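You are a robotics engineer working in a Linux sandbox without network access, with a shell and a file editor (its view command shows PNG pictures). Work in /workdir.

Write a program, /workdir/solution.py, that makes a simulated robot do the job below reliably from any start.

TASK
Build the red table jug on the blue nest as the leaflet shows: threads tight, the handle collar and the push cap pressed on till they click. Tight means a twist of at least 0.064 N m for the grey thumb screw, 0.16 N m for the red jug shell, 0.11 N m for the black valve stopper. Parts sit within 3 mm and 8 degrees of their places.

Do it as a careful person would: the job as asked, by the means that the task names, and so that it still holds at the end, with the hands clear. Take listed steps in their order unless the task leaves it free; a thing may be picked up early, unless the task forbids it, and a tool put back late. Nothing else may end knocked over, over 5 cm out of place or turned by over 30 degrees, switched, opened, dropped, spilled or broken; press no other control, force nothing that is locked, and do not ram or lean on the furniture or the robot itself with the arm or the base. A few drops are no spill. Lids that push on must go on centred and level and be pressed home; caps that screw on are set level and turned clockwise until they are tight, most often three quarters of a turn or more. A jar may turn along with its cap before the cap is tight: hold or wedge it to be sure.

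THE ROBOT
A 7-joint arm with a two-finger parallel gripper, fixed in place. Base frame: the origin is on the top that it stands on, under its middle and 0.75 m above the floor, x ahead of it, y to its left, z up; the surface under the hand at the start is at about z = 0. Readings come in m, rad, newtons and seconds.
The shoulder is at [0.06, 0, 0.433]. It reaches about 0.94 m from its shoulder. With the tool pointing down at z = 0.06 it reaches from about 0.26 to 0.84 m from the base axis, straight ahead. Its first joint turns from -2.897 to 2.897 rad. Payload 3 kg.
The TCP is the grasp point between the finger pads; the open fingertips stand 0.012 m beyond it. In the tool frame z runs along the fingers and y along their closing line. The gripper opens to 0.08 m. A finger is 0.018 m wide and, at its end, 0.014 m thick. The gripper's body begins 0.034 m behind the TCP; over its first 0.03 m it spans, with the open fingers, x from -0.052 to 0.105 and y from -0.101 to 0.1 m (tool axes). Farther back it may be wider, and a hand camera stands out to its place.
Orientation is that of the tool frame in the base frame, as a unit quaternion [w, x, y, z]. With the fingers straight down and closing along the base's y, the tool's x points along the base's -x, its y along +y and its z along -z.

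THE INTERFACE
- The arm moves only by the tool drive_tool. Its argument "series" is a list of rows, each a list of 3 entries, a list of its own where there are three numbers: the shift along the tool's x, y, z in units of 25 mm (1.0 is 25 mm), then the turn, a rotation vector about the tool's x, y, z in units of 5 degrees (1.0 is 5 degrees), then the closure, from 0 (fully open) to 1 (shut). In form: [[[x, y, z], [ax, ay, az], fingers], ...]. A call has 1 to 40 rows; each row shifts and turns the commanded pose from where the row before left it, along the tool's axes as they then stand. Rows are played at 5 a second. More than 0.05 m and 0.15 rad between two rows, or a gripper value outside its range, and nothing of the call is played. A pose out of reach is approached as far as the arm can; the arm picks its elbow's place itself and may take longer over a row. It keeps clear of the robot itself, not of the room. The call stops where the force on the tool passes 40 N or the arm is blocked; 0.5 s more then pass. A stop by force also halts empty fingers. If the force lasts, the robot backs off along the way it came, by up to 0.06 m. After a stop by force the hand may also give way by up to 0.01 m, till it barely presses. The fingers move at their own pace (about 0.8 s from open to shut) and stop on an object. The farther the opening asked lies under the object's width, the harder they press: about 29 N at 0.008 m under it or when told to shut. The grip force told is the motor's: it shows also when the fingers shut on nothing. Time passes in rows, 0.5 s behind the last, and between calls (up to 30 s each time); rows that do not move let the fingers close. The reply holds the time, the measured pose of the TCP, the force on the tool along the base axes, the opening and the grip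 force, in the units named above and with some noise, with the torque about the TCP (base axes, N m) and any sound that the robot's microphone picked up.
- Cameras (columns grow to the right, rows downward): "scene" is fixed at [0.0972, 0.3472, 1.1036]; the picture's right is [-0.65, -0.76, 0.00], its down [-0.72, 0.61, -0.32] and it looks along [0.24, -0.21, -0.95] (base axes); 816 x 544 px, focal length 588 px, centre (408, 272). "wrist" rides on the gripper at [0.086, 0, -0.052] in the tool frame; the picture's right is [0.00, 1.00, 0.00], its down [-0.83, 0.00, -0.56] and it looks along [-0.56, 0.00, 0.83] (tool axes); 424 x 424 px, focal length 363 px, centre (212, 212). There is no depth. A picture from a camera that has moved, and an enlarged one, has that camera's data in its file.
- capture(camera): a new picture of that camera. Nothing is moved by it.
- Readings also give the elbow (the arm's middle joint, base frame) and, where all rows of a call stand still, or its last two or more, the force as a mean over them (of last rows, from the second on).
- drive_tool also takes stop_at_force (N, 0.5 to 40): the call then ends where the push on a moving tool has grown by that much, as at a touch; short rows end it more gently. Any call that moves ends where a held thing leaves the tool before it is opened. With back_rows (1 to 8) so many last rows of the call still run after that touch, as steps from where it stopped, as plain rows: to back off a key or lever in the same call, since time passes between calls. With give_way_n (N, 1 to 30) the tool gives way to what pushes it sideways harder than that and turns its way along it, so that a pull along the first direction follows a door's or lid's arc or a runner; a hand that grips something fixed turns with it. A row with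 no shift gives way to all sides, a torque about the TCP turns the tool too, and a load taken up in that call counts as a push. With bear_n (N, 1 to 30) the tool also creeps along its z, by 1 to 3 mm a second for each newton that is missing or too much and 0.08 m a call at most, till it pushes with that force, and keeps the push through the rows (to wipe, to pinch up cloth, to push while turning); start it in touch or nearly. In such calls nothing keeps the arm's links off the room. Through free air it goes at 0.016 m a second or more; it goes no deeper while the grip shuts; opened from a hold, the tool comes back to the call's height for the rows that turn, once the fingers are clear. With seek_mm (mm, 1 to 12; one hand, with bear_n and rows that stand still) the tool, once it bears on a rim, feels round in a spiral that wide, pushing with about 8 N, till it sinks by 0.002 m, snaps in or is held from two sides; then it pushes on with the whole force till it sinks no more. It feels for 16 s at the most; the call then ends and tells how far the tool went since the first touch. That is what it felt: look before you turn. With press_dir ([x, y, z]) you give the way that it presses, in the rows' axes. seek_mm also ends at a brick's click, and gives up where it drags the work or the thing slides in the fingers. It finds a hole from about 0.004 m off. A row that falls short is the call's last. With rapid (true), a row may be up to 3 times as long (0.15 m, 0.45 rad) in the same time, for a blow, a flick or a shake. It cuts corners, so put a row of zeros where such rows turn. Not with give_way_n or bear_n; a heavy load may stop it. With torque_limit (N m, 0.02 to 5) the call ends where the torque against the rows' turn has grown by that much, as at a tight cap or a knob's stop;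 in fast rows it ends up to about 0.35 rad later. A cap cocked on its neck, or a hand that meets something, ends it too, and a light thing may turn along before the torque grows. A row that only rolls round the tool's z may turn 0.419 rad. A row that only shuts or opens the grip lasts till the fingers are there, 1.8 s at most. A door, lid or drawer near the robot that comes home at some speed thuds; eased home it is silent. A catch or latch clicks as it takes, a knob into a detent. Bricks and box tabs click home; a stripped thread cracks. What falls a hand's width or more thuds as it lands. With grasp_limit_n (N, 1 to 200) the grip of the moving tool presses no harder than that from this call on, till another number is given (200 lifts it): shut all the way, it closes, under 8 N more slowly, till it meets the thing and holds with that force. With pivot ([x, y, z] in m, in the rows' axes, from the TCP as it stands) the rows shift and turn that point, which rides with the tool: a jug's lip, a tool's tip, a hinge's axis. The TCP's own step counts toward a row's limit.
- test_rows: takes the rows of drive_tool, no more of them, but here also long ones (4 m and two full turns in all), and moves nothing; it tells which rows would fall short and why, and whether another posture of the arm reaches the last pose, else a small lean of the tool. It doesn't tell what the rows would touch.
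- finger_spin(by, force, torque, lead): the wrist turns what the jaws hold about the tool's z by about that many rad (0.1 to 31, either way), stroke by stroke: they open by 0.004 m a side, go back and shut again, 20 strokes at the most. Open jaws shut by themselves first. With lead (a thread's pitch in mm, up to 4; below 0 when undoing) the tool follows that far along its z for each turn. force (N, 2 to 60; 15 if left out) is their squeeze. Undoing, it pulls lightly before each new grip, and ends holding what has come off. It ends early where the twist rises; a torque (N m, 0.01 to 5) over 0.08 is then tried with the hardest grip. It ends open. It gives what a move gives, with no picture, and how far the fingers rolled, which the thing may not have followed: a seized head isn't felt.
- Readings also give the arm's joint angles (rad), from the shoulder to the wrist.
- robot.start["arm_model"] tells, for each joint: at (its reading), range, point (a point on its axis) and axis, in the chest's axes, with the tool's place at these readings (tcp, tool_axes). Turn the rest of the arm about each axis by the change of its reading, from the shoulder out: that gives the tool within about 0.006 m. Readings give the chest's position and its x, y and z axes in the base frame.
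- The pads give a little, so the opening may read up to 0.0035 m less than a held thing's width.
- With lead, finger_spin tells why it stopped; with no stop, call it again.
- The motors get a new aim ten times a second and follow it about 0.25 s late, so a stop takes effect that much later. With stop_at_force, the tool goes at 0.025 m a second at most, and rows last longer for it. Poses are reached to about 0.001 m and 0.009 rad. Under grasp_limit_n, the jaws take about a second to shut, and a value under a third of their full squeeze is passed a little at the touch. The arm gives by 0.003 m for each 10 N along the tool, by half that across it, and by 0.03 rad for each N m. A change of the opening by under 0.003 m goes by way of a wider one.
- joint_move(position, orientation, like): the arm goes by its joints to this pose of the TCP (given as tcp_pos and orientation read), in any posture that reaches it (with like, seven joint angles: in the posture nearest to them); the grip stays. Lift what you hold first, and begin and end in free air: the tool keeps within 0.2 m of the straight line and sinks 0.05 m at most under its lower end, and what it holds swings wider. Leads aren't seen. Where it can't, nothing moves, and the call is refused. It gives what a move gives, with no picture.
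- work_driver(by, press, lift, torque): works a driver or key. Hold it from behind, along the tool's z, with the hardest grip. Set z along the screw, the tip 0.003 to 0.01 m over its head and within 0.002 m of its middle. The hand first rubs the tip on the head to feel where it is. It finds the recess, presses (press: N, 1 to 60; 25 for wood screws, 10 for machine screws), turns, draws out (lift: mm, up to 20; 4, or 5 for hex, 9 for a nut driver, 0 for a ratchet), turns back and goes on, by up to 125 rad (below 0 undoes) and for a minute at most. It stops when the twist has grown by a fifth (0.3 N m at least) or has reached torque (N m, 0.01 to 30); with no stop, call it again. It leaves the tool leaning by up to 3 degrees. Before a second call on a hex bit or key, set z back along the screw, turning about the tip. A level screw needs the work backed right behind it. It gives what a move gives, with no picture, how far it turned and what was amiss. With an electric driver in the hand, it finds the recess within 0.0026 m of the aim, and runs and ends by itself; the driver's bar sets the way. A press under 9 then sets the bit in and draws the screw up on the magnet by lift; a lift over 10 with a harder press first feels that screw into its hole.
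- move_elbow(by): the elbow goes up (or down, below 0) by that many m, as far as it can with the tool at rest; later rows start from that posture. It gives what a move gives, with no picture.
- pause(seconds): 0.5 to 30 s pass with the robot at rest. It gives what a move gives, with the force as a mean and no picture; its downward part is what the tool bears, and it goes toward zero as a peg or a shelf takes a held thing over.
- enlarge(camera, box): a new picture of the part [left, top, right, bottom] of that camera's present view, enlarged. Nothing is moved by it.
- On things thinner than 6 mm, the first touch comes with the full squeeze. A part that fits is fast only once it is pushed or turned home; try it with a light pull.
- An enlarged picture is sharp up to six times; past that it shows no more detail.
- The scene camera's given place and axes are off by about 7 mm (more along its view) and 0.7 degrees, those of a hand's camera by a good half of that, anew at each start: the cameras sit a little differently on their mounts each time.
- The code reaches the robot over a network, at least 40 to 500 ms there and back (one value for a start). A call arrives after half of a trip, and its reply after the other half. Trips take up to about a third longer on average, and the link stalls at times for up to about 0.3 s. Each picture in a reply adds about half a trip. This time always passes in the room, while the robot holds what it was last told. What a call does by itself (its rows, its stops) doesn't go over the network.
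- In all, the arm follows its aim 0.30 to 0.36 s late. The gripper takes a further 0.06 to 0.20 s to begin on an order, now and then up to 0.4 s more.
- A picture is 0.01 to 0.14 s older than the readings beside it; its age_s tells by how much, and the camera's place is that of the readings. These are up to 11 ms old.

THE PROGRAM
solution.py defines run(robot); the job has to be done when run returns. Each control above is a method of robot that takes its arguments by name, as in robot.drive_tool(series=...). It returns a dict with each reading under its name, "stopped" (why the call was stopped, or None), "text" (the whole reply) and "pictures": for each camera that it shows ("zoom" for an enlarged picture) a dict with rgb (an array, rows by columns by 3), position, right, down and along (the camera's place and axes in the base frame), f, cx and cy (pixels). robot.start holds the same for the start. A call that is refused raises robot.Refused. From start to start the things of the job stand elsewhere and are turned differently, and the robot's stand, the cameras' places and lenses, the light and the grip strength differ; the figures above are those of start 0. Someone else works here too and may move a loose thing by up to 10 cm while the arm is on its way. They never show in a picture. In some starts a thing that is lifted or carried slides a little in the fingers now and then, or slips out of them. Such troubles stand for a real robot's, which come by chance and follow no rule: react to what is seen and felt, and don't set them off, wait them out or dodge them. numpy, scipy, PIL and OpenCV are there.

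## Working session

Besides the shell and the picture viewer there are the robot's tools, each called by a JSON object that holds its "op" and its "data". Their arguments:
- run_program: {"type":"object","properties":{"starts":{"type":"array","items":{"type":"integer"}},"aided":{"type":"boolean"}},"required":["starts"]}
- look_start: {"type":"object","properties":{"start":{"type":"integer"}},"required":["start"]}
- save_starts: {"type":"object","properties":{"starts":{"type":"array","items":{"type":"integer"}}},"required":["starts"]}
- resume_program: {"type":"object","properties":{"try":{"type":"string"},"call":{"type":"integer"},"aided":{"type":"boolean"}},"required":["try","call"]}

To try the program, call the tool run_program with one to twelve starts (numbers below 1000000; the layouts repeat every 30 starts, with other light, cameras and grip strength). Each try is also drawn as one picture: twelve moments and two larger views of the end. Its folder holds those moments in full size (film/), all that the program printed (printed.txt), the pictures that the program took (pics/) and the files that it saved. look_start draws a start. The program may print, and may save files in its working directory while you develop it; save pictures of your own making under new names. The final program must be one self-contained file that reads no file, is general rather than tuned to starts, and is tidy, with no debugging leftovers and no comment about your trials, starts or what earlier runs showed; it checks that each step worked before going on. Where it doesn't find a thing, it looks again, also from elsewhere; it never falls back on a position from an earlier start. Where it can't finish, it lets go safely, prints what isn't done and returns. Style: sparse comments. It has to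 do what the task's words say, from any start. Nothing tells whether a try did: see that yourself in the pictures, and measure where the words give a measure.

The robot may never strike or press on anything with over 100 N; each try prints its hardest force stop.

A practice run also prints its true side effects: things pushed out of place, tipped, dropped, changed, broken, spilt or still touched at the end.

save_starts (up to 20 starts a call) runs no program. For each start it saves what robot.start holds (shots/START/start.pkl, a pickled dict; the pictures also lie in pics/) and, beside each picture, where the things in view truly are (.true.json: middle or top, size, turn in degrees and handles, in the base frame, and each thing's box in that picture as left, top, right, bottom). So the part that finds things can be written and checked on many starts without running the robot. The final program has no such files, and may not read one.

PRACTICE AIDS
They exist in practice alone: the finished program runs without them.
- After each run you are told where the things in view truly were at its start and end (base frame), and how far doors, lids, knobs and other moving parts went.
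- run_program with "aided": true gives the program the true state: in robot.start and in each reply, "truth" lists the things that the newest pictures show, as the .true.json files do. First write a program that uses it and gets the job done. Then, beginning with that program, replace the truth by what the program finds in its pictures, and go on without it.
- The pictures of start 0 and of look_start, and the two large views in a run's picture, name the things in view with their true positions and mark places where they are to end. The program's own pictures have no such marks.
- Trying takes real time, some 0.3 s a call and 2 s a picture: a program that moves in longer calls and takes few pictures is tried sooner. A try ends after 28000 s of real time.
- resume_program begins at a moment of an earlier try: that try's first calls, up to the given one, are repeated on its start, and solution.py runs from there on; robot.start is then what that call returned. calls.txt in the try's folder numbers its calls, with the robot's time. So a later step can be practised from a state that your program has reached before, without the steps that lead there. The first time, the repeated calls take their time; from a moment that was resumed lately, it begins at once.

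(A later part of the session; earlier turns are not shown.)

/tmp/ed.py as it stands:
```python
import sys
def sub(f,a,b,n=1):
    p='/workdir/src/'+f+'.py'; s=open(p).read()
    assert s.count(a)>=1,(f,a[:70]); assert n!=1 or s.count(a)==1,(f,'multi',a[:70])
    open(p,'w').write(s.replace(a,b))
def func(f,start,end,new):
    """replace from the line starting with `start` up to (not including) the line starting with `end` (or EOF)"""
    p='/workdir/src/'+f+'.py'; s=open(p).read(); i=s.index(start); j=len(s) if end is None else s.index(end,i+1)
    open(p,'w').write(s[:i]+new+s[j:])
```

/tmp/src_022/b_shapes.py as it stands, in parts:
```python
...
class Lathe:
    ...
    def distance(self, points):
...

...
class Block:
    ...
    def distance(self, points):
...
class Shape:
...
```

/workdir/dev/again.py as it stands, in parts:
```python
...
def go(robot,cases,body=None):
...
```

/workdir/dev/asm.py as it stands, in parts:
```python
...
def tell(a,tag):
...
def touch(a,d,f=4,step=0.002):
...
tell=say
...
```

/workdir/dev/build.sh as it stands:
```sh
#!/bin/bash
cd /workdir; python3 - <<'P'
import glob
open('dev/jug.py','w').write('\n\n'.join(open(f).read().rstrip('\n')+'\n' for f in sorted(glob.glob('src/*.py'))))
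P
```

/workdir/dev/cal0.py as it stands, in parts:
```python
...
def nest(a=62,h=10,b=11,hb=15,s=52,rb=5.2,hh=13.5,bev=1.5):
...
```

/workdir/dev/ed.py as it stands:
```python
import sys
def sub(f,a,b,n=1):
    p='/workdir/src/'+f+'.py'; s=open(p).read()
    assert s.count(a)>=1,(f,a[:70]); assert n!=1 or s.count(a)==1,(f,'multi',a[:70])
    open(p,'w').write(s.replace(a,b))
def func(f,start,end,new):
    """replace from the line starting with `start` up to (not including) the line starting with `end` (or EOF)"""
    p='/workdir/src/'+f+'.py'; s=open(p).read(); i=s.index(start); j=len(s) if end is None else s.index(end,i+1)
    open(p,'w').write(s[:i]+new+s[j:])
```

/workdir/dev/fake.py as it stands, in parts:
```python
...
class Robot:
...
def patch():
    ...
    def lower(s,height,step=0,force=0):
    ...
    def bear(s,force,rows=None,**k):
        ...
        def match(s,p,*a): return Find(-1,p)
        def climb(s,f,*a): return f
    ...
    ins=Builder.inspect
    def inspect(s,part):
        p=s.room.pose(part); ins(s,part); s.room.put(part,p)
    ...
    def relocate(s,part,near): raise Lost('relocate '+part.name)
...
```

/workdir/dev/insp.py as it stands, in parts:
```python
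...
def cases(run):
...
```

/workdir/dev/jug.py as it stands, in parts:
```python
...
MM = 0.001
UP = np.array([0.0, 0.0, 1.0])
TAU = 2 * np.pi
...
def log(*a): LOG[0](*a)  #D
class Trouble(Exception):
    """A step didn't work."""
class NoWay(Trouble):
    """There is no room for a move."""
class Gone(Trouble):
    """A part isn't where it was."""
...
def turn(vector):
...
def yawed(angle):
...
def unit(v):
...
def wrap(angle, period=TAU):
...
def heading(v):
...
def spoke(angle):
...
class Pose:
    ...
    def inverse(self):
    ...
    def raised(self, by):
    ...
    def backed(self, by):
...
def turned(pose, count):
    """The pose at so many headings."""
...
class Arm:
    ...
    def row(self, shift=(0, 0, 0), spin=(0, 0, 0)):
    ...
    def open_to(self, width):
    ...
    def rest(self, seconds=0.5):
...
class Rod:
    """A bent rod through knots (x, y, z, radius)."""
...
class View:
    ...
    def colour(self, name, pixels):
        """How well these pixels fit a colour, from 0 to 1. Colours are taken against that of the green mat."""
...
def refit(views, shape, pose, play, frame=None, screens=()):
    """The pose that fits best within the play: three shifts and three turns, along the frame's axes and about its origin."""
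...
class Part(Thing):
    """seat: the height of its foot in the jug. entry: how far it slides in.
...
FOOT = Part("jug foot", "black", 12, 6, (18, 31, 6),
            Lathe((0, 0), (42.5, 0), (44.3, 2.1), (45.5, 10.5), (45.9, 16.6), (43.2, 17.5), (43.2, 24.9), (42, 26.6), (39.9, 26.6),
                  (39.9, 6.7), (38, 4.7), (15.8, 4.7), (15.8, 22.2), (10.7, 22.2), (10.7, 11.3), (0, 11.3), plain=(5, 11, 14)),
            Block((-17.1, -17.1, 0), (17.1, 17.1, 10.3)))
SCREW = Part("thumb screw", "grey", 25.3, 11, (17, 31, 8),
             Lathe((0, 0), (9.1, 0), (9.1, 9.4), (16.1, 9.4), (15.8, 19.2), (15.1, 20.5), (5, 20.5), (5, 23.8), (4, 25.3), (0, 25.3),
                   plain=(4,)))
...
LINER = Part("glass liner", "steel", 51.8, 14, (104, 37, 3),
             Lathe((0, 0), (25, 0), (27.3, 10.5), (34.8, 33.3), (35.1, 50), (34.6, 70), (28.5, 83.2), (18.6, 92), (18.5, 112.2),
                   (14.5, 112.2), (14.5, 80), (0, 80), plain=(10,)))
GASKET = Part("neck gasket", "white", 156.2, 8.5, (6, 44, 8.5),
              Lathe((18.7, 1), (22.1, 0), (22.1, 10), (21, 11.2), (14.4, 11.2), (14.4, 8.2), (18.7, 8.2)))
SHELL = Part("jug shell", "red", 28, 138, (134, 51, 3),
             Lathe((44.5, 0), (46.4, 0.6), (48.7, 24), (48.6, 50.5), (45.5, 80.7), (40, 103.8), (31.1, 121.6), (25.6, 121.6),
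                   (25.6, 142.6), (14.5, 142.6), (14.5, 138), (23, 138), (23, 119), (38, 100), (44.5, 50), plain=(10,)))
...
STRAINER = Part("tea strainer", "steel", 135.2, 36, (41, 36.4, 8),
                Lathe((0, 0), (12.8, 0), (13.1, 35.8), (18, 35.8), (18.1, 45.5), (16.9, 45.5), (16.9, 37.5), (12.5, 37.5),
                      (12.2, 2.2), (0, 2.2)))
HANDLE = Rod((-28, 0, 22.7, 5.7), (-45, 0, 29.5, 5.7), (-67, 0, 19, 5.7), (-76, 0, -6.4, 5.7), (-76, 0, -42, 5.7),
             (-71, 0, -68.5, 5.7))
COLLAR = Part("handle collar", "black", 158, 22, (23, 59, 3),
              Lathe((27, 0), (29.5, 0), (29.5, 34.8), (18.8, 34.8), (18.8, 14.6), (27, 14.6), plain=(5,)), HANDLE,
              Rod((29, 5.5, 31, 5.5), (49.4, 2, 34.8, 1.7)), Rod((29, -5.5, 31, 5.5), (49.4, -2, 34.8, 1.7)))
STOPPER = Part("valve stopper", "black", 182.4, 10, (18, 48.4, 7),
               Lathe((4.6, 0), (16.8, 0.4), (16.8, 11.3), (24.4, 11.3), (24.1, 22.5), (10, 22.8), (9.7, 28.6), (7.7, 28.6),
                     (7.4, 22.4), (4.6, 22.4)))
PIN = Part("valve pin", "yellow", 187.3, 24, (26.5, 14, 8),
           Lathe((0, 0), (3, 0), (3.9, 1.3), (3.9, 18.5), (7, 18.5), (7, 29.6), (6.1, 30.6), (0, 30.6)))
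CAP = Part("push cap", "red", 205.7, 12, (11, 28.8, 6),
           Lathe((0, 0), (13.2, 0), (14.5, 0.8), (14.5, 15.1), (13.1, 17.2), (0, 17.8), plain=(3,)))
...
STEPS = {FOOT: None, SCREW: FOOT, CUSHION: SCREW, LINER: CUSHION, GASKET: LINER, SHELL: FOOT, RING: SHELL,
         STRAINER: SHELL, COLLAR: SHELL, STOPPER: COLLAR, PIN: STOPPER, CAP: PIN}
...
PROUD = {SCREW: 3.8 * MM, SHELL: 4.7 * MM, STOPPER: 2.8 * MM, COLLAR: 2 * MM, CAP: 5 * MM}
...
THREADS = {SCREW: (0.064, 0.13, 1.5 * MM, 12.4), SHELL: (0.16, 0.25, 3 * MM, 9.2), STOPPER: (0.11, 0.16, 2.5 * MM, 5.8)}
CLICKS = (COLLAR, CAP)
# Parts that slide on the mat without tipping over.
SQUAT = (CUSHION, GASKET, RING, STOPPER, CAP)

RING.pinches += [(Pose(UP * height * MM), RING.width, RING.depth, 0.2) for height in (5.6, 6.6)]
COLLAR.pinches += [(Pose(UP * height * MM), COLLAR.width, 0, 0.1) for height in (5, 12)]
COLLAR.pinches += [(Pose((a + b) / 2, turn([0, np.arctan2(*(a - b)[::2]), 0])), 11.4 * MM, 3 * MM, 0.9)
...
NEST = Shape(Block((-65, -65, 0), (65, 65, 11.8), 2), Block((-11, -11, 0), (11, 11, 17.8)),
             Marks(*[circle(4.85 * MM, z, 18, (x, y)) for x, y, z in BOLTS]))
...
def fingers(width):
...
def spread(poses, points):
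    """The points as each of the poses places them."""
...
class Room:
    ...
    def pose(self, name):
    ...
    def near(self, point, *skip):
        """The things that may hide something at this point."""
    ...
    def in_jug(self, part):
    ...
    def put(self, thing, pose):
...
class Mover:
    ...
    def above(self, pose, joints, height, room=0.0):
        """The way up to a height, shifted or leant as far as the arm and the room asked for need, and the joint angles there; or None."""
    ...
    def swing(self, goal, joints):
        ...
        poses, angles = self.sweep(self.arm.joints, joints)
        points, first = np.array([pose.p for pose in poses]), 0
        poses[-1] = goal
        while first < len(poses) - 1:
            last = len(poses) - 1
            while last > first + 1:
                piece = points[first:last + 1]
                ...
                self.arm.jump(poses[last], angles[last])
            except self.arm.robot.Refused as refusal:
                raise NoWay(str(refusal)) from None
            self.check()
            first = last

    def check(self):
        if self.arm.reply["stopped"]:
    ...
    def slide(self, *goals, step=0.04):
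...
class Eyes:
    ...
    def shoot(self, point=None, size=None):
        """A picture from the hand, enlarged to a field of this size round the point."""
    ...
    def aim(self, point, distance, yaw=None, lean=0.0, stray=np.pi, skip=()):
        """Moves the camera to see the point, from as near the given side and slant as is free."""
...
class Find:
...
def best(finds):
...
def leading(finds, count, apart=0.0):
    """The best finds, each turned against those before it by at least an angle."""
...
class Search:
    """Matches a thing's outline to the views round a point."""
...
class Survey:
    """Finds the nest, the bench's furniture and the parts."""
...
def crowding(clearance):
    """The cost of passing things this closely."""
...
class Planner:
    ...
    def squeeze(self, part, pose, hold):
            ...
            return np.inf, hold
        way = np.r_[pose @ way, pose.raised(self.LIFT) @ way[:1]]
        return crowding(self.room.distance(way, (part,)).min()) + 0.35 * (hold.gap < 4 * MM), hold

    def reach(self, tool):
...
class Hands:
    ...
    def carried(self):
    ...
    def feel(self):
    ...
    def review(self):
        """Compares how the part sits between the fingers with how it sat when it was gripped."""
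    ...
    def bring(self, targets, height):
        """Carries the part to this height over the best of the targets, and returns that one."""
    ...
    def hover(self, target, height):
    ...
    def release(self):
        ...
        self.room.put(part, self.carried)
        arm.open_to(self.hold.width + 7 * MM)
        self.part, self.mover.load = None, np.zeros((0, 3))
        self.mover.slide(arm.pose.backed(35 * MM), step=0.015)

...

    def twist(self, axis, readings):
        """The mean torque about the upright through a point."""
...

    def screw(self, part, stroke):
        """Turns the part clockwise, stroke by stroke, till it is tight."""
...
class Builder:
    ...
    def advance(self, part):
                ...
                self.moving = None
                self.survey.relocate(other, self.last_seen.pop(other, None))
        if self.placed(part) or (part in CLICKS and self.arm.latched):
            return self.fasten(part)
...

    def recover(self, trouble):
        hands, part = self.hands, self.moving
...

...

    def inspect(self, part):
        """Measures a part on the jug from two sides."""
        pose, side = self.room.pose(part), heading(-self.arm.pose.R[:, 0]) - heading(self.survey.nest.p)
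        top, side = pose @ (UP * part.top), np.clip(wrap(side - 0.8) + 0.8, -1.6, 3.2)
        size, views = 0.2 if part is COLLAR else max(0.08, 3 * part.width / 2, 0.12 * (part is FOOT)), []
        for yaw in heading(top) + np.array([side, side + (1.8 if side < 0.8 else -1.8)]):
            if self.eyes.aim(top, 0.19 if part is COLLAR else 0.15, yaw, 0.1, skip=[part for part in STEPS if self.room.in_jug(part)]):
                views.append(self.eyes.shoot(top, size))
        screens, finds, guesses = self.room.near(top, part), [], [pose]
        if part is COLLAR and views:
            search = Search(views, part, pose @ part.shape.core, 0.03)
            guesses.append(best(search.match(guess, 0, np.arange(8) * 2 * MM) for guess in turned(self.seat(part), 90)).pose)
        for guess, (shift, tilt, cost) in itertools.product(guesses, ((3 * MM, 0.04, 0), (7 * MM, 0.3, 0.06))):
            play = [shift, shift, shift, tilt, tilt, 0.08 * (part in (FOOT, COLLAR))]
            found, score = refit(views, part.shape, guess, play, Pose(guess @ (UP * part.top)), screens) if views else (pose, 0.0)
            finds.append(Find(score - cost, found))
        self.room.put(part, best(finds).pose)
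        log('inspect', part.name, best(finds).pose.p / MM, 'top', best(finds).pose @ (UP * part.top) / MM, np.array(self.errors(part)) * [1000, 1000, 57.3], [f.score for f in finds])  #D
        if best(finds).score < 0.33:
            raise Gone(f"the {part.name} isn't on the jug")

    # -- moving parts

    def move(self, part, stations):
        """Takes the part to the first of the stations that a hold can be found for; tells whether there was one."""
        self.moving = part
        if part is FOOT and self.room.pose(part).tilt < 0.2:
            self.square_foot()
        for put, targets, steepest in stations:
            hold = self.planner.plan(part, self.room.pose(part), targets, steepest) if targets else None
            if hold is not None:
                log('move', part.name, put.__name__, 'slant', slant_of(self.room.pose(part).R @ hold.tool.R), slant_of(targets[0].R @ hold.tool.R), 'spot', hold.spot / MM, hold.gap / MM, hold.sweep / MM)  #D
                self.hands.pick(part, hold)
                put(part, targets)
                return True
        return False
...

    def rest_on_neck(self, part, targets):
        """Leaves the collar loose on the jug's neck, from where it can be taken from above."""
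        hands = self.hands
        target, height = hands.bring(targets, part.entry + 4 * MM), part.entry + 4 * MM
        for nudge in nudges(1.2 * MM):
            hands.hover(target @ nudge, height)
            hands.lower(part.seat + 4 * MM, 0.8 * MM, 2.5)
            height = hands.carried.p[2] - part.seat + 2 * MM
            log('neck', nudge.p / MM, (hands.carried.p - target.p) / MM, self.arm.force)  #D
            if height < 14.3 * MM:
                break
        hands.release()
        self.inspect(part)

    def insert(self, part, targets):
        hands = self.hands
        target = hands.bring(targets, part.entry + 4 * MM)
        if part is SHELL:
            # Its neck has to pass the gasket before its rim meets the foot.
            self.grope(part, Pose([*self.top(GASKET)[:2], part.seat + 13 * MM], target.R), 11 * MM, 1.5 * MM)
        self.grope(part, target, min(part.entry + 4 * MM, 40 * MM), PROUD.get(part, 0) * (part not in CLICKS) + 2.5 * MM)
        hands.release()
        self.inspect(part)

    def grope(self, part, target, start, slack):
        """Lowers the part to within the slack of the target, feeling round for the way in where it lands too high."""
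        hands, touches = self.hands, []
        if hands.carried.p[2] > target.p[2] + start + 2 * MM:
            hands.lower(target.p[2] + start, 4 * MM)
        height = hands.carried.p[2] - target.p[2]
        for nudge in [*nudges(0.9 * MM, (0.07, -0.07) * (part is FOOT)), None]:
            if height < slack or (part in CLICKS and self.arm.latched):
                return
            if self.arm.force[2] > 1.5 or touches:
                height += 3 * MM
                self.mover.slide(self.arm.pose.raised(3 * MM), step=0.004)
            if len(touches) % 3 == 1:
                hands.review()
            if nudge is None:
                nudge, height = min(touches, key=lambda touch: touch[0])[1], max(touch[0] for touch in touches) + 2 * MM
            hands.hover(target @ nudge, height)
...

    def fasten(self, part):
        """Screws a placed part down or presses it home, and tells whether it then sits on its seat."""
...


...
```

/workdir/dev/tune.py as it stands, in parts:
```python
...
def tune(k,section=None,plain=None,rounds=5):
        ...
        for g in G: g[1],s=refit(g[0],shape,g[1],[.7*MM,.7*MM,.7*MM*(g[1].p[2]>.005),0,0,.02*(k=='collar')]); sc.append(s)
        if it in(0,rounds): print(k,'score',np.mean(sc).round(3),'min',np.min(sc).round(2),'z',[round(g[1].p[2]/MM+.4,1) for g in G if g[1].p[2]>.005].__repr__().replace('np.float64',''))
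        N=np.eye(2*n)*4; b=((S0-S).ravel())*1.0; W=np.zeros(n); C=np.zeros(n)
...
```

View /workdir/view/m.png

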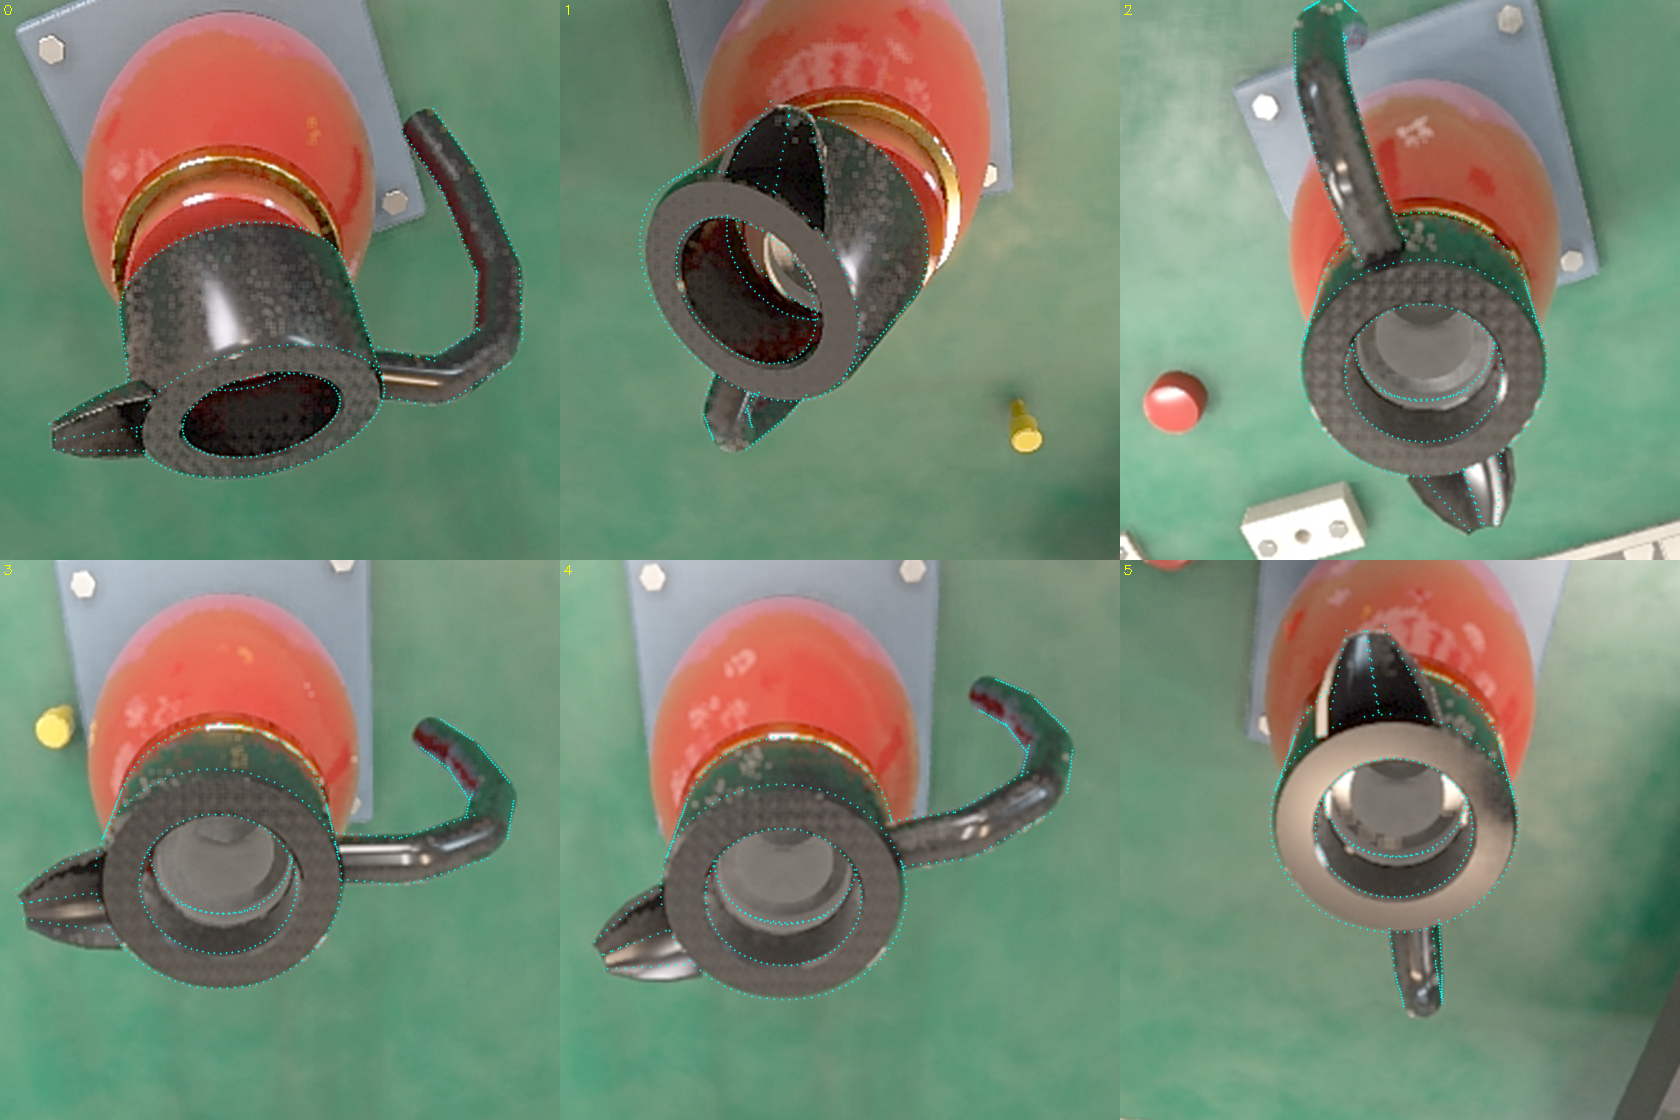

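```bash
cd /workdir; cat > /tmp/t4.py <<'EOF'
import sys; sys.path.insert(0,'/workdir/dev')
from insp import *
from pics import entries
H=Shape(HANDLE); SP=Shape(*COLLAR.shape.solids[2:])
for run,n in (('027_start130',576),('027_start137',837),('027_start127',726),('027_start128',597),('027_start138',591),('027_start146',670),('027_start143',699)):
    e=[e for e in entries(run) if e['n']==n][0]; t=[t for t in e['truth'] if t['name'].endswith('collar')]
    if not t: continue
    t=t[0]; w,x,y,z=e['quat']; tool=Pose(e['tcp'],Rotation.from_quat([x,y,z,w]).as_matrix())
    R=yawed(np.radians(t['yaw'])); pose=Pose(np.array(t['centre'])-R@COLLAR.shape.middle,R); loc=pose.inverse()@tool
    print(run,'tcp',loc.p/MM,'z',loc.R[:,2],'y',loc.R[:,1])
    for drop in (0,3,7):
        way=spread([loc.raised(drop*MM).backed(b*MM) for b in range(0,36,5)],fingers(.066))
        print('   drop',drop,'handle',H.distance(way).min(1)/MM,'spout',SP.distance(way).min(1)/MM)
EOF
python3 /tmp/t4.py; sed -n 1,110p src/b_shapes.py | grep -n "class\|def " 
```

```text
027_start130 tcp [ 2.81  0.53 10.15] z [-0.33 -0.92 -0.2 ] y [-0.94  0.33 -0.  ]
   drop 0 handle [ 1.88  1.25  3.54  7.39 11.83 16.51 21.3  26.16] spout [6.26 5.81 6.13 6.23 6.67 6.22 6.13 7.03]
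   drop 3 handle [-0.78 -0.97  2.53  6.97 11.69 16.53 21.43 26.36] spout [3.79 2.99 3.34 3.38 3.93 3.51 3.29 4.74]
   drop 7 handle [-4.1  -2.25  2.58  7.44 12.3  17.18 22.11 27.06] spout [ 0.15 -0.65 -0.22 -0.42  0.16  0.26 -0.46  2.51]
027_start137 tcp [ 3.5   0.28 10.75] z [-0.36 -0.91 -0.2 ] y [-0.93  0.36  0.  ]
   drop 0 handle [ 0.91  0.83  3.73  7.9  12.49 17.25 22.1  26.99] spout [5.81 5.72 5.97 6.3  6.21 5.95 6.09 6.47]
   drop 3 handle [-1.87 -0.96  3.07  7.68 12.49 17.38 22.31 27.26] spout [3.16 2.87 3.12 3.49 3.61 3.15 3.24 4.02]
   drop 7 handle [-5.29 -1.27  3.56  8.39 13.24 18.14 23.08 28.03] spout [-0.04 -0.94 -0.65 -0.15  0.22 -0.44 -0.54  1.51]
027_start127 tcp [ 2.82  0.17 11.25] z [-0.35 -0.92 -0.19] y [-0.94  0.35 -0.01]
   drop 0 handle [ 0.98  0.66  3.42  7.5  12.05 16.79 21.63 26.52] spout [4.88 4.69 4.97 5.28 5.31 4.98 5.08 5.63]
   drop 3 handle [-1.77 -1.24  2.74  7.32 12.08 16.95 21.86 26.8 ] spout [2.32 1.84 2.13 2.47 2.79 2.2  2.23 3.29]
   drop 7 handle [-4.91 -1.64  3.21  8.05 12.89 17.76 22.67 27.6 ] spout [-1.06 -1.96 -1.61 -1.12 -0.81 -1.21 -1.56  1.2 ]
027_start128 tcp [ 5.26  7.84 10.85] z [-0.34 -0.94  0.  ] y [-0.94  0.34  0.01]
   drop 0 handle [ 2.75  7.14 11.85 16.68 21.57 26.5  31.44 36.4 ] spout [ 7.6   7.85  7.67  8.99  8.96 10.29 13.04 16.68]
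   drop 3 handle [ 2.18  6.87 11.65 16.52 21.44 26.38 31.34 36.31] spout [ 4.9   5.18  4.83  6.26  6.11  7.7  10.9  14.93]
   drop 7 handle [ 2.45  6.96 11.71 16.56 21.47 26.41 31.36 36.33] spout [ 1.53  1.4   1.06  2.79  2.31  4.52  8.52 13.11]
027_start138 tcp [4.1  9.14 3.55] z [-0.18 -0.98  0.  ] y [-0.98  0.18 -0.  ]
   drop 0 handle [ 5.21  7.39 10.84 14.94 19.36 23.97 28.69 33.48] spout [14.13 14.38 15.03 14.97 16.15 18.37 21.37 24.93]
   drop 3 handle [ 2.5   5.23  9.19 13.63 18.3  23.08 27.92 32.8 ] spout [11.35 11.53 12.22 12.14 13.5  16.02 19.33 23.15]
   drop 7 handle [-0.71  3.14  7.73 12.53 17.42 22.34 27.29 32.25] spout [ 7.68  7.74  8.49  8.38 10.1  13.12 16.9  21.11]
027_start146 tcp [ 2.84 -0.01  8.55] z [-0.34  0.92 -0.19] y [ 0.94  0.34 -0.01]
   drop 0 handle [ 2.58  2.15  3.98  7.55 11.83 16.42 21.15 25.97] spout [7.85 7.75 8.01 8.27 8.21 8.   8.1  8.44]
   drop 3 handle [ 0.35 -0.27  2.63  6.84 11.47 16.27 21.14 26.05] spout [5.16 4.9  5.16 5.43 5.55 5.19 5.25 5.88]
   drop 7 handle [-3.12 -2.4   2.18  6.97 11.8  16.7  21.63 26.59] spout [1.86 1.1  1.39 1.67 2.1  1.53 1.44 2.89]
027_start143 tcp [ 5.77 -8.29 15.05] z [-0.34  0.92 -0.2 ] y [-0.94 -0.35 -0.  ]
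   drop 0 handle [ 1.6   5.95 10.62 15.44 20.33 25.26 30.21 35.16] spout [ 3.17  3.71  3.29  3.07  3.4   3.6   6.56 10.72]
   drop 3 handle [ 1.39  6.19 11.01 15.89 20.81 25.75 30.71 35.68] spout [ 0.32  0.87  0.79  0.25  0.62  1.34  5.38 10.12]
   drop 7 handle [ 2.48  7.07 11.84 16.71 21.63 26.57 31.53 36.49] spout [-3.29 -2.86 -1.76 -2.9  -2.36  0.08  4.95  9.87]
3:def circle(radius, height, count=48, centre=(0, 0)):
8:def segment(a, b, spacing=2 * MM):
14:def joined(pieces):
19:class Lathe:
23:    def __init__(self, *section, plain=()):
35:    def distance(self, points):
40:    def edges(self, eye):
62:class Block:
65:    def __init__(self, low, high, bevel=0.0):
68:    def distance(self, points):
72:    def edges(self, eye):
84:class Rod:
87:    def __init__(self, *knots):
92:    def distance(self, points):
99:    def edges(self, eye):
107:class Wedge:
110:    def __init__(self, *corners):
```

```bash
cd /workdir; python3 - <<'EOF'
import sys; sys.path.insert(0,'/workdir/dev')
from ed import *
sub('d_parts',"""              Rod((29, 5.5, 31, 5.5), (49.4, 2, 34.8, 1.7)), Rod((29, -5.5, 31, 5.5), (49.4, -2, 34.8, 1.7)))""",
"""              *SPOUT)""")
sub('d_parts',"""COLLAR = Part("handle""","""SPOUT = (Rod((29, 7, 30, 5.5), (49.4, 2.5, 34.8, 1.7)), Rod((29, -7, 30, 5.5), (49.4, -2.5, 34.8, 1.7)),
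         Rod((29, 0, 26.5, 5.5), (47, 0, 32.5, 1.7)))
COLLAR = Part("handle""")
sub('d_parts',"""18.8, 14.6), (27, 14.6), plain=(5,)), HANDLE,
              *SPOUT)""","""18.8, 14.6), (27, 14.6), plain=(5,)), HANDLE, *SPOUT)
SNAGS = Shape(HANDLE, *SPOUT)""")
sub('d_parts',"for height in (5, 12)]","for height in (5, 9, 12)]")
sub('d_parts',"""CLICKS = (COLLAR, CAP)
""","""CLICKS = (COLLAR, CAP)
# Parts that go into an opening; the others go over something.
PLUGS = (SCREW, LINER, STRAINER, STOPPER, PIN)
""")
sub('i_grasp',"""        way = np.r_[pose @ way, pose.raised(self.LIFT) @ way[:1]]
        return crowding(self.room.distance(way, (part,)).min()) + 0.35 * (hold.gap < 4 * MM), hold
""","""        cost = 0.35 * (hold.gap < 4 * MM)
        if part is COLLAR and hold.width == part.width:
            # Let go, it sinks a little, and mustn't then hang on the fingers.
            cost += np.interp(SNAGS.distance(way[:3] + 4 * MM * UP).min(), (0, 4 * MM), (1.2, 0))
        way = np.r_[pose @ way, pose.raised(self.LIFT) @ way[:1]]
        return cost + crowding(self.room.distance(way, (part,)).min()), hold
""")
sub('j_hands',"arm.open_to(self.hold.width + 7 * MM)\n","arm.open_to(self.hold.opening if part is COLLAR else self.hold.width + 7 * MM)\n")
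func('j_hands',"    def twist(","    def screw(",'''    def torque(self, point, readings):
        """The mean torque about a point."""
        arm = self.arm
        return np.mean([arm.rest()["torque"] + np.cross(arm.pose.p - point, arm.force) for _ in range(readings)], 0)

    def twist(self, axis, readings):
        return self.torque(axis, readings)[2]

    def lead(self, rim):
        """The way to move a part that has landed on one side of a rim at this height, or None if the torque doesn't tell."""
        side = np.cross(UP, self.torque(np.r_[self.carried.p[:2], rim], 3))
        log('lead', side / max(self.arm.force[2], 0.1) / MM, self.arm.force)  #D
        if np.linalg.norm(side) < 0.035 or self.arm.force[2] < 1.5:
            return None
        return unit(-side if self.part in PLUGS else side)

''')
sub('e_plan',"""        points, first = np.array([pose.p for pose in poses]), 0
        poses[-1] = goal
        while first < len(poses) - 1:
            last = len(poses) - 1
""","""        points, first, most = np.array([pose.p for pose in poses]), 0, len(poses)
        poses[-1] = goal
        while first < len(poses) - 1:
            last = min(first + most, len(poses) - 1)
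""")
sub('e_plan',"""            except self.arm.robot.Refused as refusal:
                raise NoWay(str(refusal)) from None
""","""            except self.arm.robot.Refused as refusal:
                most = (last - first + 1) // 2
                if most < 4:
                    raise NoWay(str(refusal)) from None
                continue
""")
sub('k_build',"""                self.survey.relocate(other, self.last_seen.pop(other, None))
""","""                self.find_again(other, self.last_seen.pop(other, None), other is part)
""")
sub('k_build',"""    def recover(self, trouble):""","""    def find_again(self, part, near, due):
        \"\"\"Looks for a part that was moved or dropped. The one that is due may have fallen onto the jug.\"\"\"
        if due and near is not None and np.linalg.norm((near - self.survey.nest.p)[:2]) < 0.06:
            self.room.put(part, self.seat(part).raised(PROUD.get(part, 0)))
            with contextlib.suppress(Gone):
                return self.inspect(part)
        self.survey.relocate(part, near)

    def recover(self, trouble):""")
func('k_build',"    def inspect(","    # -- moving parts",'''    def inspect(self, part):
        """Measures a part on the jug from two sides, and from two more if it isn't plain to see."""
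        pose, side = self.room.pose(part), heading(-self.arm.pose.R[:, 0]) - heading(self.survey.nest.p)
        top, side = pose @ (UP * part.top), np.clip(wrap(side - 0.8) + 0.8, -1.6, 3.2)
        size, views = 0.2 if part is COLLAR else max(0.08, 3 * part.width / 2, 0.12 * (part is FOOT)), []
        onward, jug = 1 if side < 0.8 else -1, [part for part in STEPS if self.room.in_jug(part)]
        for swings, distance, doubtful in (((0, 1.8), 0.15, False), ((2.6, 0.9), 0.21, True)):
            for yaw in heading(top) + side + onward * np.array(swings):
                if self.eyes.aim(top, max(distance, 0.19 * (part is COLLAR)), yaw, 0.1, skip=jug):
                    views.append(self.eyes.shoot(top, size + 0.07 * doubtful))
            find = best(self.sightings(part, pose, views, doubtful) if views else [])
            if find.pose is not None: log('inspect', part.name, find.pose.p / MM, 'top', find.pose @ (UP * part.top) / MM, np.degrees(find.pose.tilt), np.degrees(heading(find.pose.R[:, 0])), [find.score])  #D
            if find.score > (0.56 if doubtful else 0.6):
                return self.room.put(part, find.pose)
        raise Gone(f"the {part.name} isn't on the jug")

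    def sightings(self, part, pose, views, askew):
        """Fits of a part on the jug, scored by its edges and, unless it outgrows the pictures, by its colour."""
        search, seat = Search(views, part, pose @ part.shape.core, 0.03), self.seat(part)
        headings = turned(seat, 90) if part is COLLAR else [pose]
        guesses = [(pose, 3 * MM, 0.04, 0), (pose, 7 * MM, 0.3, 0.06)]
        if part is COLLAR:
            upright = best(search.match(guess, 0, np.arange(8) * 2 * MM) for guess in headings).pose
            guesses += [(upright, 3 * MM, 0.04, 0), (upright, 7 * MM, 0.3, 0.06)]
        if askew and part.top < 0.1:
            leaning = [Pose(guess.p, turn(tilt * spoke(side)) @ guess.R) for guess in headings[::5]
                       for tilt in ((0.4,) if part is COLLAR else (0.4, 0.9, 1.5)) for side in np.arange(6) * TAU / 6]
            finds = [search.match(guess, 0.012, np.arange(5) * 5 * MM) for guess in leaning]
            guesses += [(search.climb(find, 0.15, 0.07).pose, 3 * MM, 0.07, 0.08) for find in leading(finds, 3, 0.4)]
        for guess, shift, tilt, cost in guesses:
            play = [shift, shift, shift, tilt, tilt, 0.08 * (part in (FOOT, COLLAR))]
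            found, score = refit(views, part.shape, guess, play, Pose(guess @ (UP * part.top)), self.room.near(pose @ (UP * part.top), part))
            yield Find(score - cost + (min(search.match(found, 2 * MM).score, 0.2) if part.top < 0.1 else 0.2), found)

''')
func('k_build',"    def rest_on_neck(","    def fasten(",'''    def rest_on_neck(self, part, targets):
        """Leaves the collar loose on the jug's neck, from where it can be taken from above."""
        target = self.hands.bring(targets, part.entry + 4 * MM)
        self.grope(part, target.raised(-PROUD[part]), part.entry + 6 * MM, 4.5 * MM, self.ease)
        self.hands.release()
        self.inspect(part)

    def insert(self, part, targets):
        hands = self.hands
        target = hands.bring(targets, part.entry + 4 * MM)
        if part is SHELL:
            # Its neck has to pass the gasket before its rim meets the foot.
            self.grope(part, Pose([*self.top(GASKET)[:2], part.seat + 13 * MM], target.R), 11 * MM, 1.5 * MM, self.sink)
        self.grope(part, target, min(part.entry + 4 * MM, 40 * MM), PROUD.get(part, 0) * (part not in CLICKS) + 2.5 * MM, self.sink)
        hands.release()
        self.inspect(part)

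    def grope(self, part, target, start, slack, descend):
        """Lowers the part to within the slack of the target. Where it lands too high, it is led by the torque or feels round."""
        hands, touches, pattern = self.hands, [], nudges(0.9 * MM, (0.07, -0.07) * (part is FOOT))
        below = GASKET if target.p[2] > part.seat + 10 * MM else STEPS[part]
        rim, lead = self.top(below)[2] if below else NEST.high[2], None
        if hands.carried.p[2] > target.p[2] + start + 2 * MM:
            hands.lower(target.p[2] + start, 4 * MM)
        height = hands.carried.p[2] - target.p[2]
        for count in range(26):
            if height < slack or (part in CLICKS and self.arm.latched):
                return
            lead = hands.lead(rim) if count % 8 in (1, 2, 3, 4) else None
            if lead is not None:
                nudge = Pose(np.clip((hands.carried.p - target.p) * [1, 1, 0] + MM * lead, -4 * MM, 4 * MM) @ target.R)
            else:
                nudge = next(pattern, Pose())
            if self.arm.force[2] > 1.5 or touches:
                height += 3 * MM
                self.mover.slide(self.arm.pose.raised(3 * MM), step=0.004)
            if count % 4 == 1:
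                hands.review()
            if count == 25:
                nudge, height = min(touches, key=lambda touch: touch[0])[1], max(touch[0] for touch in touches) + 2 * MM
            hands.hover(target @ nudge, height)
            height = descend(part, target.p[2], slack)
            touches.append((height, nudge))
            log('touch', target.R @ nudge.p / MM, height / MM, (hands.carried.p - target.p) / MM, self.arm.force)  #D
        if height > slack + 4.5 * MM:
            raise Trouble(f"the {part.name} doesn't go in")

    def ease(self, part, level, slack):
        """One light try at lowering the part to just within the slack; returns how far above the level it stays."""
        hands = self.hands
        for _ in range(4):
            hands.lower(level + slack - 1.5 * MM, 0.6 * MM, 2)
            if hands.carried.p[2] < level + slack:
                break
            hands.bear(3, [self.arm.row()] * 4)
            if self.arm.force[2] > 1.5:
                break
        return hands.carried.p[2] - level

    def sink(self, part, level, slack):
        """One try at lowering the part all the way; returns how far above the level it stays."""
        hands = self.hands
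        if part is COLLAR and self.ease(part, level, 4.5 * MM) > 4.5 * MM:
            return hands.carried.p[2] - level
        for _ in range(3):
            hands.lower(level - 3 * MM)
            hands.bear(6 if part in CLICKS else 4)
            if hands.carried.p[2] < level + slack or self.arm.force[2] > 2.5:
                break
        for force in (10, 16):
            if part in CLICKS and not self.arm.latched and hands.carried.p[2] < level + PROUD[part] + 2 * MM:
                hands.bear(force)
        hands.feel()
        return hands.carried.p[2] - level

''')
sub('k_build',"        rim, lead = self.top(below)[2] if below else NEST.high[2], None\n","        rim = self.top(below)[2] if below else NEST.high[2]\n")
EOF
bash dev/build.sh; sed -n 60,130p dev/fake.py
```

```text
        s.arm.glide(s.arm.pose.raised(max(height,rest)-c.p[2])); return True
    Hands.lower=lower
    def bear(s,force,rows=None,**k):
        if rows: s.arm.drive(rows); return {'stopped':'x'}
        if s.part in CLICKS: s.arm.sounds.append('snap')
    Hands.bear=bear; Hands.tighten=lambda *a:(True,False)
    screw=Hands.screw
    def screw2(s,part,stroke): s.arm.robot.grip=part.width; screw(s,part,stroke)
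    Hands.screw=screw2
    class S:
        def __init__(s,*a): pass
        def match(s,p,*a): return Find(-1,p)
        def climb(s,f,*a): return f
    jug.Search=S; jug.confirm=lambda v,part,f,*a:Find(2,f.pose)
    ins=Builder.inspect
    def inspect(s,part):
        p=s.room.pose(part); ins(s,part); s.room.put(part,p)
    Builder.inspect=inspect
    def relocate(s,part,near): raise Lost('relocate '+part.name)
    Survey.relocate=relocate
def go(n,verbose=False):
    b=make(n); ev=[]; t0=time.process_time()
    def say(*a):
        if verbose and a[0] not in('held','grip','sight','touch','inspect','DUMP','stroke','foot'): print(*map(fmt,a),flush=True)
        if a[0]=='move' and (a[2]!='insert' or max(a[4],a[5])>.3): ev.append(f"{a[1].split()[-1]}:{a[2][:4]}{a[4]:.1f}/{a[5]:.1f}")
        if a[0]=='wriggle': ev.append(f'wr{a[1]}/{a[2]}')
        if a[0]=='arc' and (a[1]<3 or a[2]>.1): ev.append(f'arc{a[1]:.1f}/{a[2]:.1f}')
        if a[0].startswith('TROUBLE'): ev.append('!'+str(a[-1]))
        if len(ev)>20 or time.process_time()-t0>300: raise Lost('too much')
    jug.LOG[0]=say; end='ok'
    try:
        b.mover.rise(.34); b.room.floor=.28; n0=b.survey.nest.p+.012*UP
        c=[len(b.eyes.orbit(n0,.46,np.linspace(-1.8,3.4,7),skip=('nest',))),len(b.survey.sweep(0))]; b.room.floor=.15
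        c+=[len(b.eyes.orbit(n0,.25,np.array((-1.2,.9,3.0)),skip=('nest',))),len(b.survey.close_views(COLLAR,b.room.pose(COLLAR)))]; b.room.floor=0; ev.append(str(c).replace(' ','')+f'{time.process_time()-t0:.0f}s'); part=FOOT
        for part in STEPS: b.install(part); b.built.append(part)
        b.mover.rise(.36)
    except Trouble as e: end=f'FAIL {part.name}: {e}'
    print(n,'D' if dump(n) else '',f'r{np.linalg.norm(b.survey.nest.p):.2f} {time.process_time()-t0:.0f}s',end,' '.join(ev)[:330],b.arm.robot.notes[:2] or'',flush=True); return b
if __name__=='__main__':
    patch()
    for n in sys.argv[1:]: go(int(n),len(sys.argv)==2)
```

```bash
cd /workdir; python3 - <<'EOF'
import sys; sys.path.insert(0,'/workdir/dev')
from ed import *
sub('k_build',"""            if lead is not None:
                nudge = Pose(np.clip((hands.carried.p - target.p) * [1, 1, 0] + MM * lead, -4 * MM, 4 * MM) @ target.R)
            else:
                nudge = next(pattern, Pose())
            if self.arm.force[2] > 1.5 or touches:
                height += 3 * MM
                self.mover.slide(self.arm.pose.raised(3 * MM), step=0.004)
            if count % 4 == 1:
                hands.review()
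            if count == 25:
                nudge, height = min(touches, key=lambda touch: touch[0])[1], max(touch[0] for touch in touches) + 2 * MM
""","""            if self.arm.force[2] > 1.5 or touches:
                height += 3 * MM
                self.mover.slide(self.arm.pose.raised(3 * MM), step=0.004)
            if count % 4 == 1:
                hands.review()
            if count == 25:
                nudge, height = min(touches, key=lambda touch: touch[0])[1], max(touch[0] for touch in touches) + 2 * MM
            elif lead is not None:
                nudge = Pose(np.clip((hands.carried.p - target.p) * [1, 1, 0] + MM * lead, -4 * MM, 4 * MM) @ target.R)
            else:
                nudge = next(pattern, Pose())
""")
s=open('dev/fake.py').read().replace("return Find(-1,p)","return Find(.5,p)"); open('dev/fake.py','w').write(s)
EOF
bash dev/build.sh; cat > /tmp/t5.py <<'EOF'
import sys; sys.path.insert(0,'/workdir/dev')
from insp import *
import collections,time
order=list(STEPS); R=collections.defaultdict(list)
b=Builder.__new__(Builder); b.survey=Survey.__new__(Survey)
for s in sys.argv[1:]:
  for n,part,pose,V,room,nest,t,sc in cases(f'027_start{s}'):
    b.room=room; b.survey.nest=nest; t0=time.time()
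    if part is COLLAR: pose=Pose(pose.p,nest.R)
    f=best(b.sightings(part,pose,V,False)); g=best(b.sightings(part,pose,V,True)); R[part.name,'in'].append((f.score,g.score,np.degrees(g.pose.tilt),time.time()-t0))
    if part is COLLAR: print(s,t and (t['yaw'],t['tilt']),[(round(x.score,2),np.degrees(heading(x.pose.R[:,0])).round(),np.degrees(x.pose.tilt).round()) for x in (f,g)])
    if part is not CAP:
        room.put(part,pose); nxt=order[order.index(part)+1]; p=b.seat(nxt).raised(PROUD.get(nxt,0)); R[nxt.name,'out'].append([best(b.sightings(nxt,p,V,k)).score for k in (False,True)]+[0,0])
for p in order:
    for k in('in','out'):
        a=np.array(R[p.name,k])
        if len(a): print(f'{p.name:14s}{k:4s}',*[np.percentile(a[:,i],[0,50,100]) for i in range(4 if k=='in' else 2)])
EOF
(python3 /tmp/t5.py 120 125 127 130 143 > /tmp/a.txt &  python3 /tmp/t5.py 128 137 138 146 149 > /tmp/b.txt; wait); sed 's/np.float64//g' /tmp/a.txt /tmp/b.txt
```

```text
120 (-134.0, 0) [((0.79), (-134.0), (0.0)), ((0.79), (-134.0), (0.0))]
120 (-134.0, 0) [((0.81), (-134.0), (1.0)), ((0.81), (-134.0), (1.0))]
125 (-96.0, 0) [((0.79), (-96.0), (1.0)), ((0.79), (-96.0), (1.0))]
125 (-136.0, 0) [((0.74), (-136.0), (1.0)), ((0.74), (-136.0), (1.0))]
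127 (-13.0, 0) [((0.77), (-12.0), (1.0)), ((0.77), (-12.0), (1.0))]
127 (-89.0, 0) [((0.77), (-89.0), (1.0)), ((0.77), (-89.0), (1.0))]
130 (-69.0, 28) [((0.48), (-132.0), (1.0)), ((0.68), (-68.0), (27.0))]
143 (-174.0, 90) [((0.31), (-84.0), (1.0)), ((0.31), (-84.0), (1.0))]
143 (137.0, 12) [((0.63), (135.0), (3.0)), ((0.67), (136.0), (12.0))]
143 (-134.0, 0) [((0.73), (-133.0), (1.0)), ((0.73), (-133.0), (1.0))]
jug foot      in   [0.8  0.87 0.92] [0.8  0.87 0.92] [0.06 0.18 0.35] [5.3  6.05 6.53]
thumb screw   in   [0.67 0.81 0.87] [0.67 0.81 0.87] [0.1  0.24 1.29] [1.91 2.55 2.81]
thumb screw   out  [0.31 0.33 0.34] [0.32 0.33 0.38]
cushion       in   [0.85 0.88 0.95] [0.85 0.88 0.95] [0.07 0.35 0.51] [3.42 3.77 4.  ]
cushion       out  [0.22 0.28 0.31] [0.22 0.28 0.31]
glass liner   in   [0.68 0.69 0.72] [0.68 0.69 0.72] [0.14 0.33 0.71] [1.23 1.72 1.81]
glass liner   out  [0.37 0.52 0.62] [0.37 0.52 0.62]
neck gasket   in   [0.76 0.81 0.88] [0.76 0.81 0.88] [0.05 0.24 0.46] [3.18 3.71 4.25]
neck gasket   out  [0.19 0.28 0.33] [0.29 0.32 0.34]
jug shell     in   [0.66 0.76 0.88] [0.66 0.76 0.88] [0.03 0.15 0.26] [1.82 2.21 2.84]
jug shell     out  [0.34 0.35 0.37] [0.34 0.35 0.37]
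trim ring     in   [0.74 0.76 0.8 ] [0.74 0.76 0.8 ] [1.16 1.66 2.36] [2.71 3.   3.56]
trim ring     out  [0.39 0.45 0.48] [0.39 0.45 0.48]
tea strainer  in   [0.72 0.77 0.85] [0.72 0.77 0.85] [0.16 0.32 0.58] [2.53 3.76 4.41]
tea strainer  out  [0.3  0.33 0.34] [0.3  0.33 0.34]
handle collar in   [0.31 0.76 0.81] [0.31 0.76 0.81] [ 0.49  0.81 27.48] [ 8.43 10.84 11.97]
handle collar out  [0.14 0.19 0.21] [0.14 0.19 0.21]
valve stopper in   [0.68 0.75 0.8 ] [0.68 0.75 0.8 ] [0.1  0.3  0.97] [3.89 4.47 4.58]
valve stopper out  [0.34 0.48 0.49] [0.44 0.48 0.49]
valve pin     in   [0.76 0.78 0.88] [0.76 0.78 0.88] [0.21 0.76 0.98] [2.13 2.24 3.  ]
valve pin     out  [0.35 0.37 0.42] [0.36 0.39 0.42]
push cap      in   [0.76 0.89 0.91] [0.76 0.89 0.91] [0.33 0.66 0.7 ] [1.78 2.97 3.41]
push cap      out  [0.23 0.26 0.26] [0.23 0.26 0.26]
128 (17.0, 0) [((0.73), (17.0), (1.0)), ((0.73), (17.0), (1.0))]
128 (-89.0, 0) [((0.75), (-88.0), (1.0)), ((0.75), (-88.0), (1.0))]
137 (-67.0, 28) [((0.51), (-55.0), (0.0)), ((0.58), (-73.0), (28.0))]
138 (-44.0, 0) [((0.78), (-44.0), (1.0)), ((0.78), (-44.0), (1.0))]
138 (-135.0, 0) [((0.78), (-135.0), (0.0)), ((0.78), (-135.0), (0.0))]
146 (72.0, 0) [((0.74), (72.0), (0.0)), ((0.74), (72.0), (0.0))]
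146 (-179.0, 0) [((0.69), (-179.0), (1.0)), ((0.69), (-179.0), (1.0))]
149 (-133.0, 0) [((0.77), (-133.0), (1.0)), ((0.77), (-133.0), (1.0))]
jug foot      in   [0.75 0.84 0.86] [0.75 0.84 0.86] [0.12 0.22 0.49] [4.99 5.84 6.16]
thumb screw   in   [0.61 0.7  0.78] [0.61 0.7  0.78] [0.02 0.24 2.54] [1.92 2.5  2.91]
thumb screw   out  [0.3  0.34 0.38] [0.31 0.34 0.38]
cushion       in   [0.66 0.85 0.89] [0.66 0.85 0.89] [0.19 0.79 0.87] [3.15 4.07 4.43]
cushion       out  [0.22 0.27 0.3 ] [0.22 0.27 0.3 ]
glass liner   in   [0.62 0.68 0.69] [0.62 0.68 0.69] [0.13 0.29 0.33] [1.21 1.53 1.85]
glass liner   out  [0.4  0.47 0.52] [0.4  0.47 0.52]
neck gasket   in   [0.72 0.77 0.85] [0.72 0.77 0.85] [0.07 0.35 0.87] [2.49 3.51 3.89]
neck gasket   out  [0.21 0.24 0.28] [0.25 0.28 0.29]
jug shell     in   [0.66 0.73 0.8 ] [0.66 0.73 0.8 ] [0.03 0.15 0.3 ] [1.67 2.37 2.72]
jug shell     out  [0.32 0.34 0.36] [0.32 0.34 0.36]
trim ring     in   [0.74 0.77 0.81] [0.74 0.77 0.81] [0.69 2.49 3.16] [2.76 2.99 3.64]
trim ring     out  [0.38 0.44 0.49] [0.38 0.44 0.49]
tea strainer  in   [0.66 0.74 0.85] [0.66 0.74 0.85] [0.2  0.47 0.73] [3.94 4.62 4.93]
tea strainer  out  [0.32 0.34 0.35] [0.32 0.34 0.37]
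handle collar in   [0.51 0.74 0.78] [0.58 0.74 0.78] [ 0.38  0.77 27.93] [ 8.59 10.92 12.36]
handle collar out  [0.16 0.2  0.21] [0.16 0.2  0.21]
valve stopper in   [0.65 0.75 0.79] [0.65 0.75 0.79] [0.11 0.34 1.17] [3.88 4.54 5.71]
valve stopper out  [0.42 0.44 0.48] [0.42 0.44 0.48]
valve pin     in   [0.69 0.72 0.76] [0.69 0.72 0.76] [0.34 0.66 1.51] [2.43 2.56 3.03]
valve pin     out  [0.32 0.36 0.39] [0.32 0.37 0.39]
push cap      in   [0.8  0.82 0.89] [0.8  0.82 0.89] [ 0.58  1.   11.04] [2.26 2.62 3.04]
push cap      out  [0.2  0.2  0.27] [0.2  0.2  0.27]
```

```bash
cd /workdir; python3 - <<'EOF'
import sys; sys.path.insert(0,'/workdir/dev')
from ed import *
sub('k_build',"(0.56 if doubtful else 0.6)","(0.55 if doubtful else 0.66)")
sub('k_build',"3 * MM, 0.07, 0.08) for find","3 * MM, 0.07, 0.05) for find")
EOF
bash dev/build.sh
cat > solution.py <<'EOF'
import sys; sys.path.insert(0,'/workdir/dev')
import again
def run(robot): again.go(robot,[('027_start130','collar','stopper'),('027_start137','collar','collar'),('027_start143','collar','collar')])
EOF
python3 -c "import solution"
(nohup python3 dev/fake.py 1 2 3 4 5 6 7 8 9 10 11 12 13 14 15 16 17 18 19 20 21 22 23 24 25 26 27 28 29 0 > /tmp/fake1.txt 2>&1 &)
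```

```text
(no output)
```

{"op": "resume_program", "data": {"try": "027_start130", "call": 555, "aided": true}}

```text
start 130: the program ran to its end; ended at 1745 s after 696 calls; force stops 0; side effects: none; picture: runs/030_start130/film.png
truly, at the start (base frame, m): black jug foot middle [0.582, 0.284, 0.013], turned 150.0 degrees; brown rubber cushion middle [0.715, 0.303, 0.01], turned -144.0 degrees; wide glass liner middle [0.565, 0.029, 0.056], turned -50.0 degrees; white neck gasket middle [0.331, 0.124, 0.006], turned -46.0 degrees; gold trim ring middle [0.444, -0.314, 0.005], turned 108.0 degrees; steel tea strainer middle [0.527, 0.179, 0.023], turned -95.0 degrees; yellow valve pin middle [0.231, 0.133, 0.015], turned -6.0 degrees; grey thumb screw middle [0.446, 0.198, 0.013], turned 138.0 degrees; red jug shell middle [0.663, 0.138, 0.072], turned 42.0 degrees; black handle collar middle [0.349, -0.37, 0.026], turned -69.0 degrees; black valve stopper middle [0.509, -0.11, 0.014], turned 135.0 degrees; red push cap middle [0.413, -0.077, 0.009], turned 10.0 degrees; jug leaflet middle [0.681, -0.146, 0.133], turned -138.0 degrees
truly, at the end (base frame, m): black jug foot middle [0.407, 0.046, 0.025], turned 132.0 degrees; gold trim ring middle [0.406, 0.046, 0.154], turned 167.0 degrees; yellow valve pin middle [0.231, 0.133, 0.015], turned -6.0 degrees; red jug shell middle [0.407, 0.046, 0.1], turned -160.0 degrees; black handle collar middle [0.42, 0.058, 0.139], turned -137.0 degrees; black valve stopper middle [0.407, 0.046, 0.197], turned -123.0 degrees; red push cap middle [0.413, -0.077, 0.009], turned 10.0 degrees; jug leaflet middle [0.681, -0.146, 0.133], turned -138.0 degrees
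027_start130
sim 1745 real 1495 cpu 65 mem 182 ['979:SLID handle collar [1.1  0.2  0.31] -0.40', "1193:Trouble the handle collar doesn't go in", "1494:again the handle collar doesn't go in"]
```

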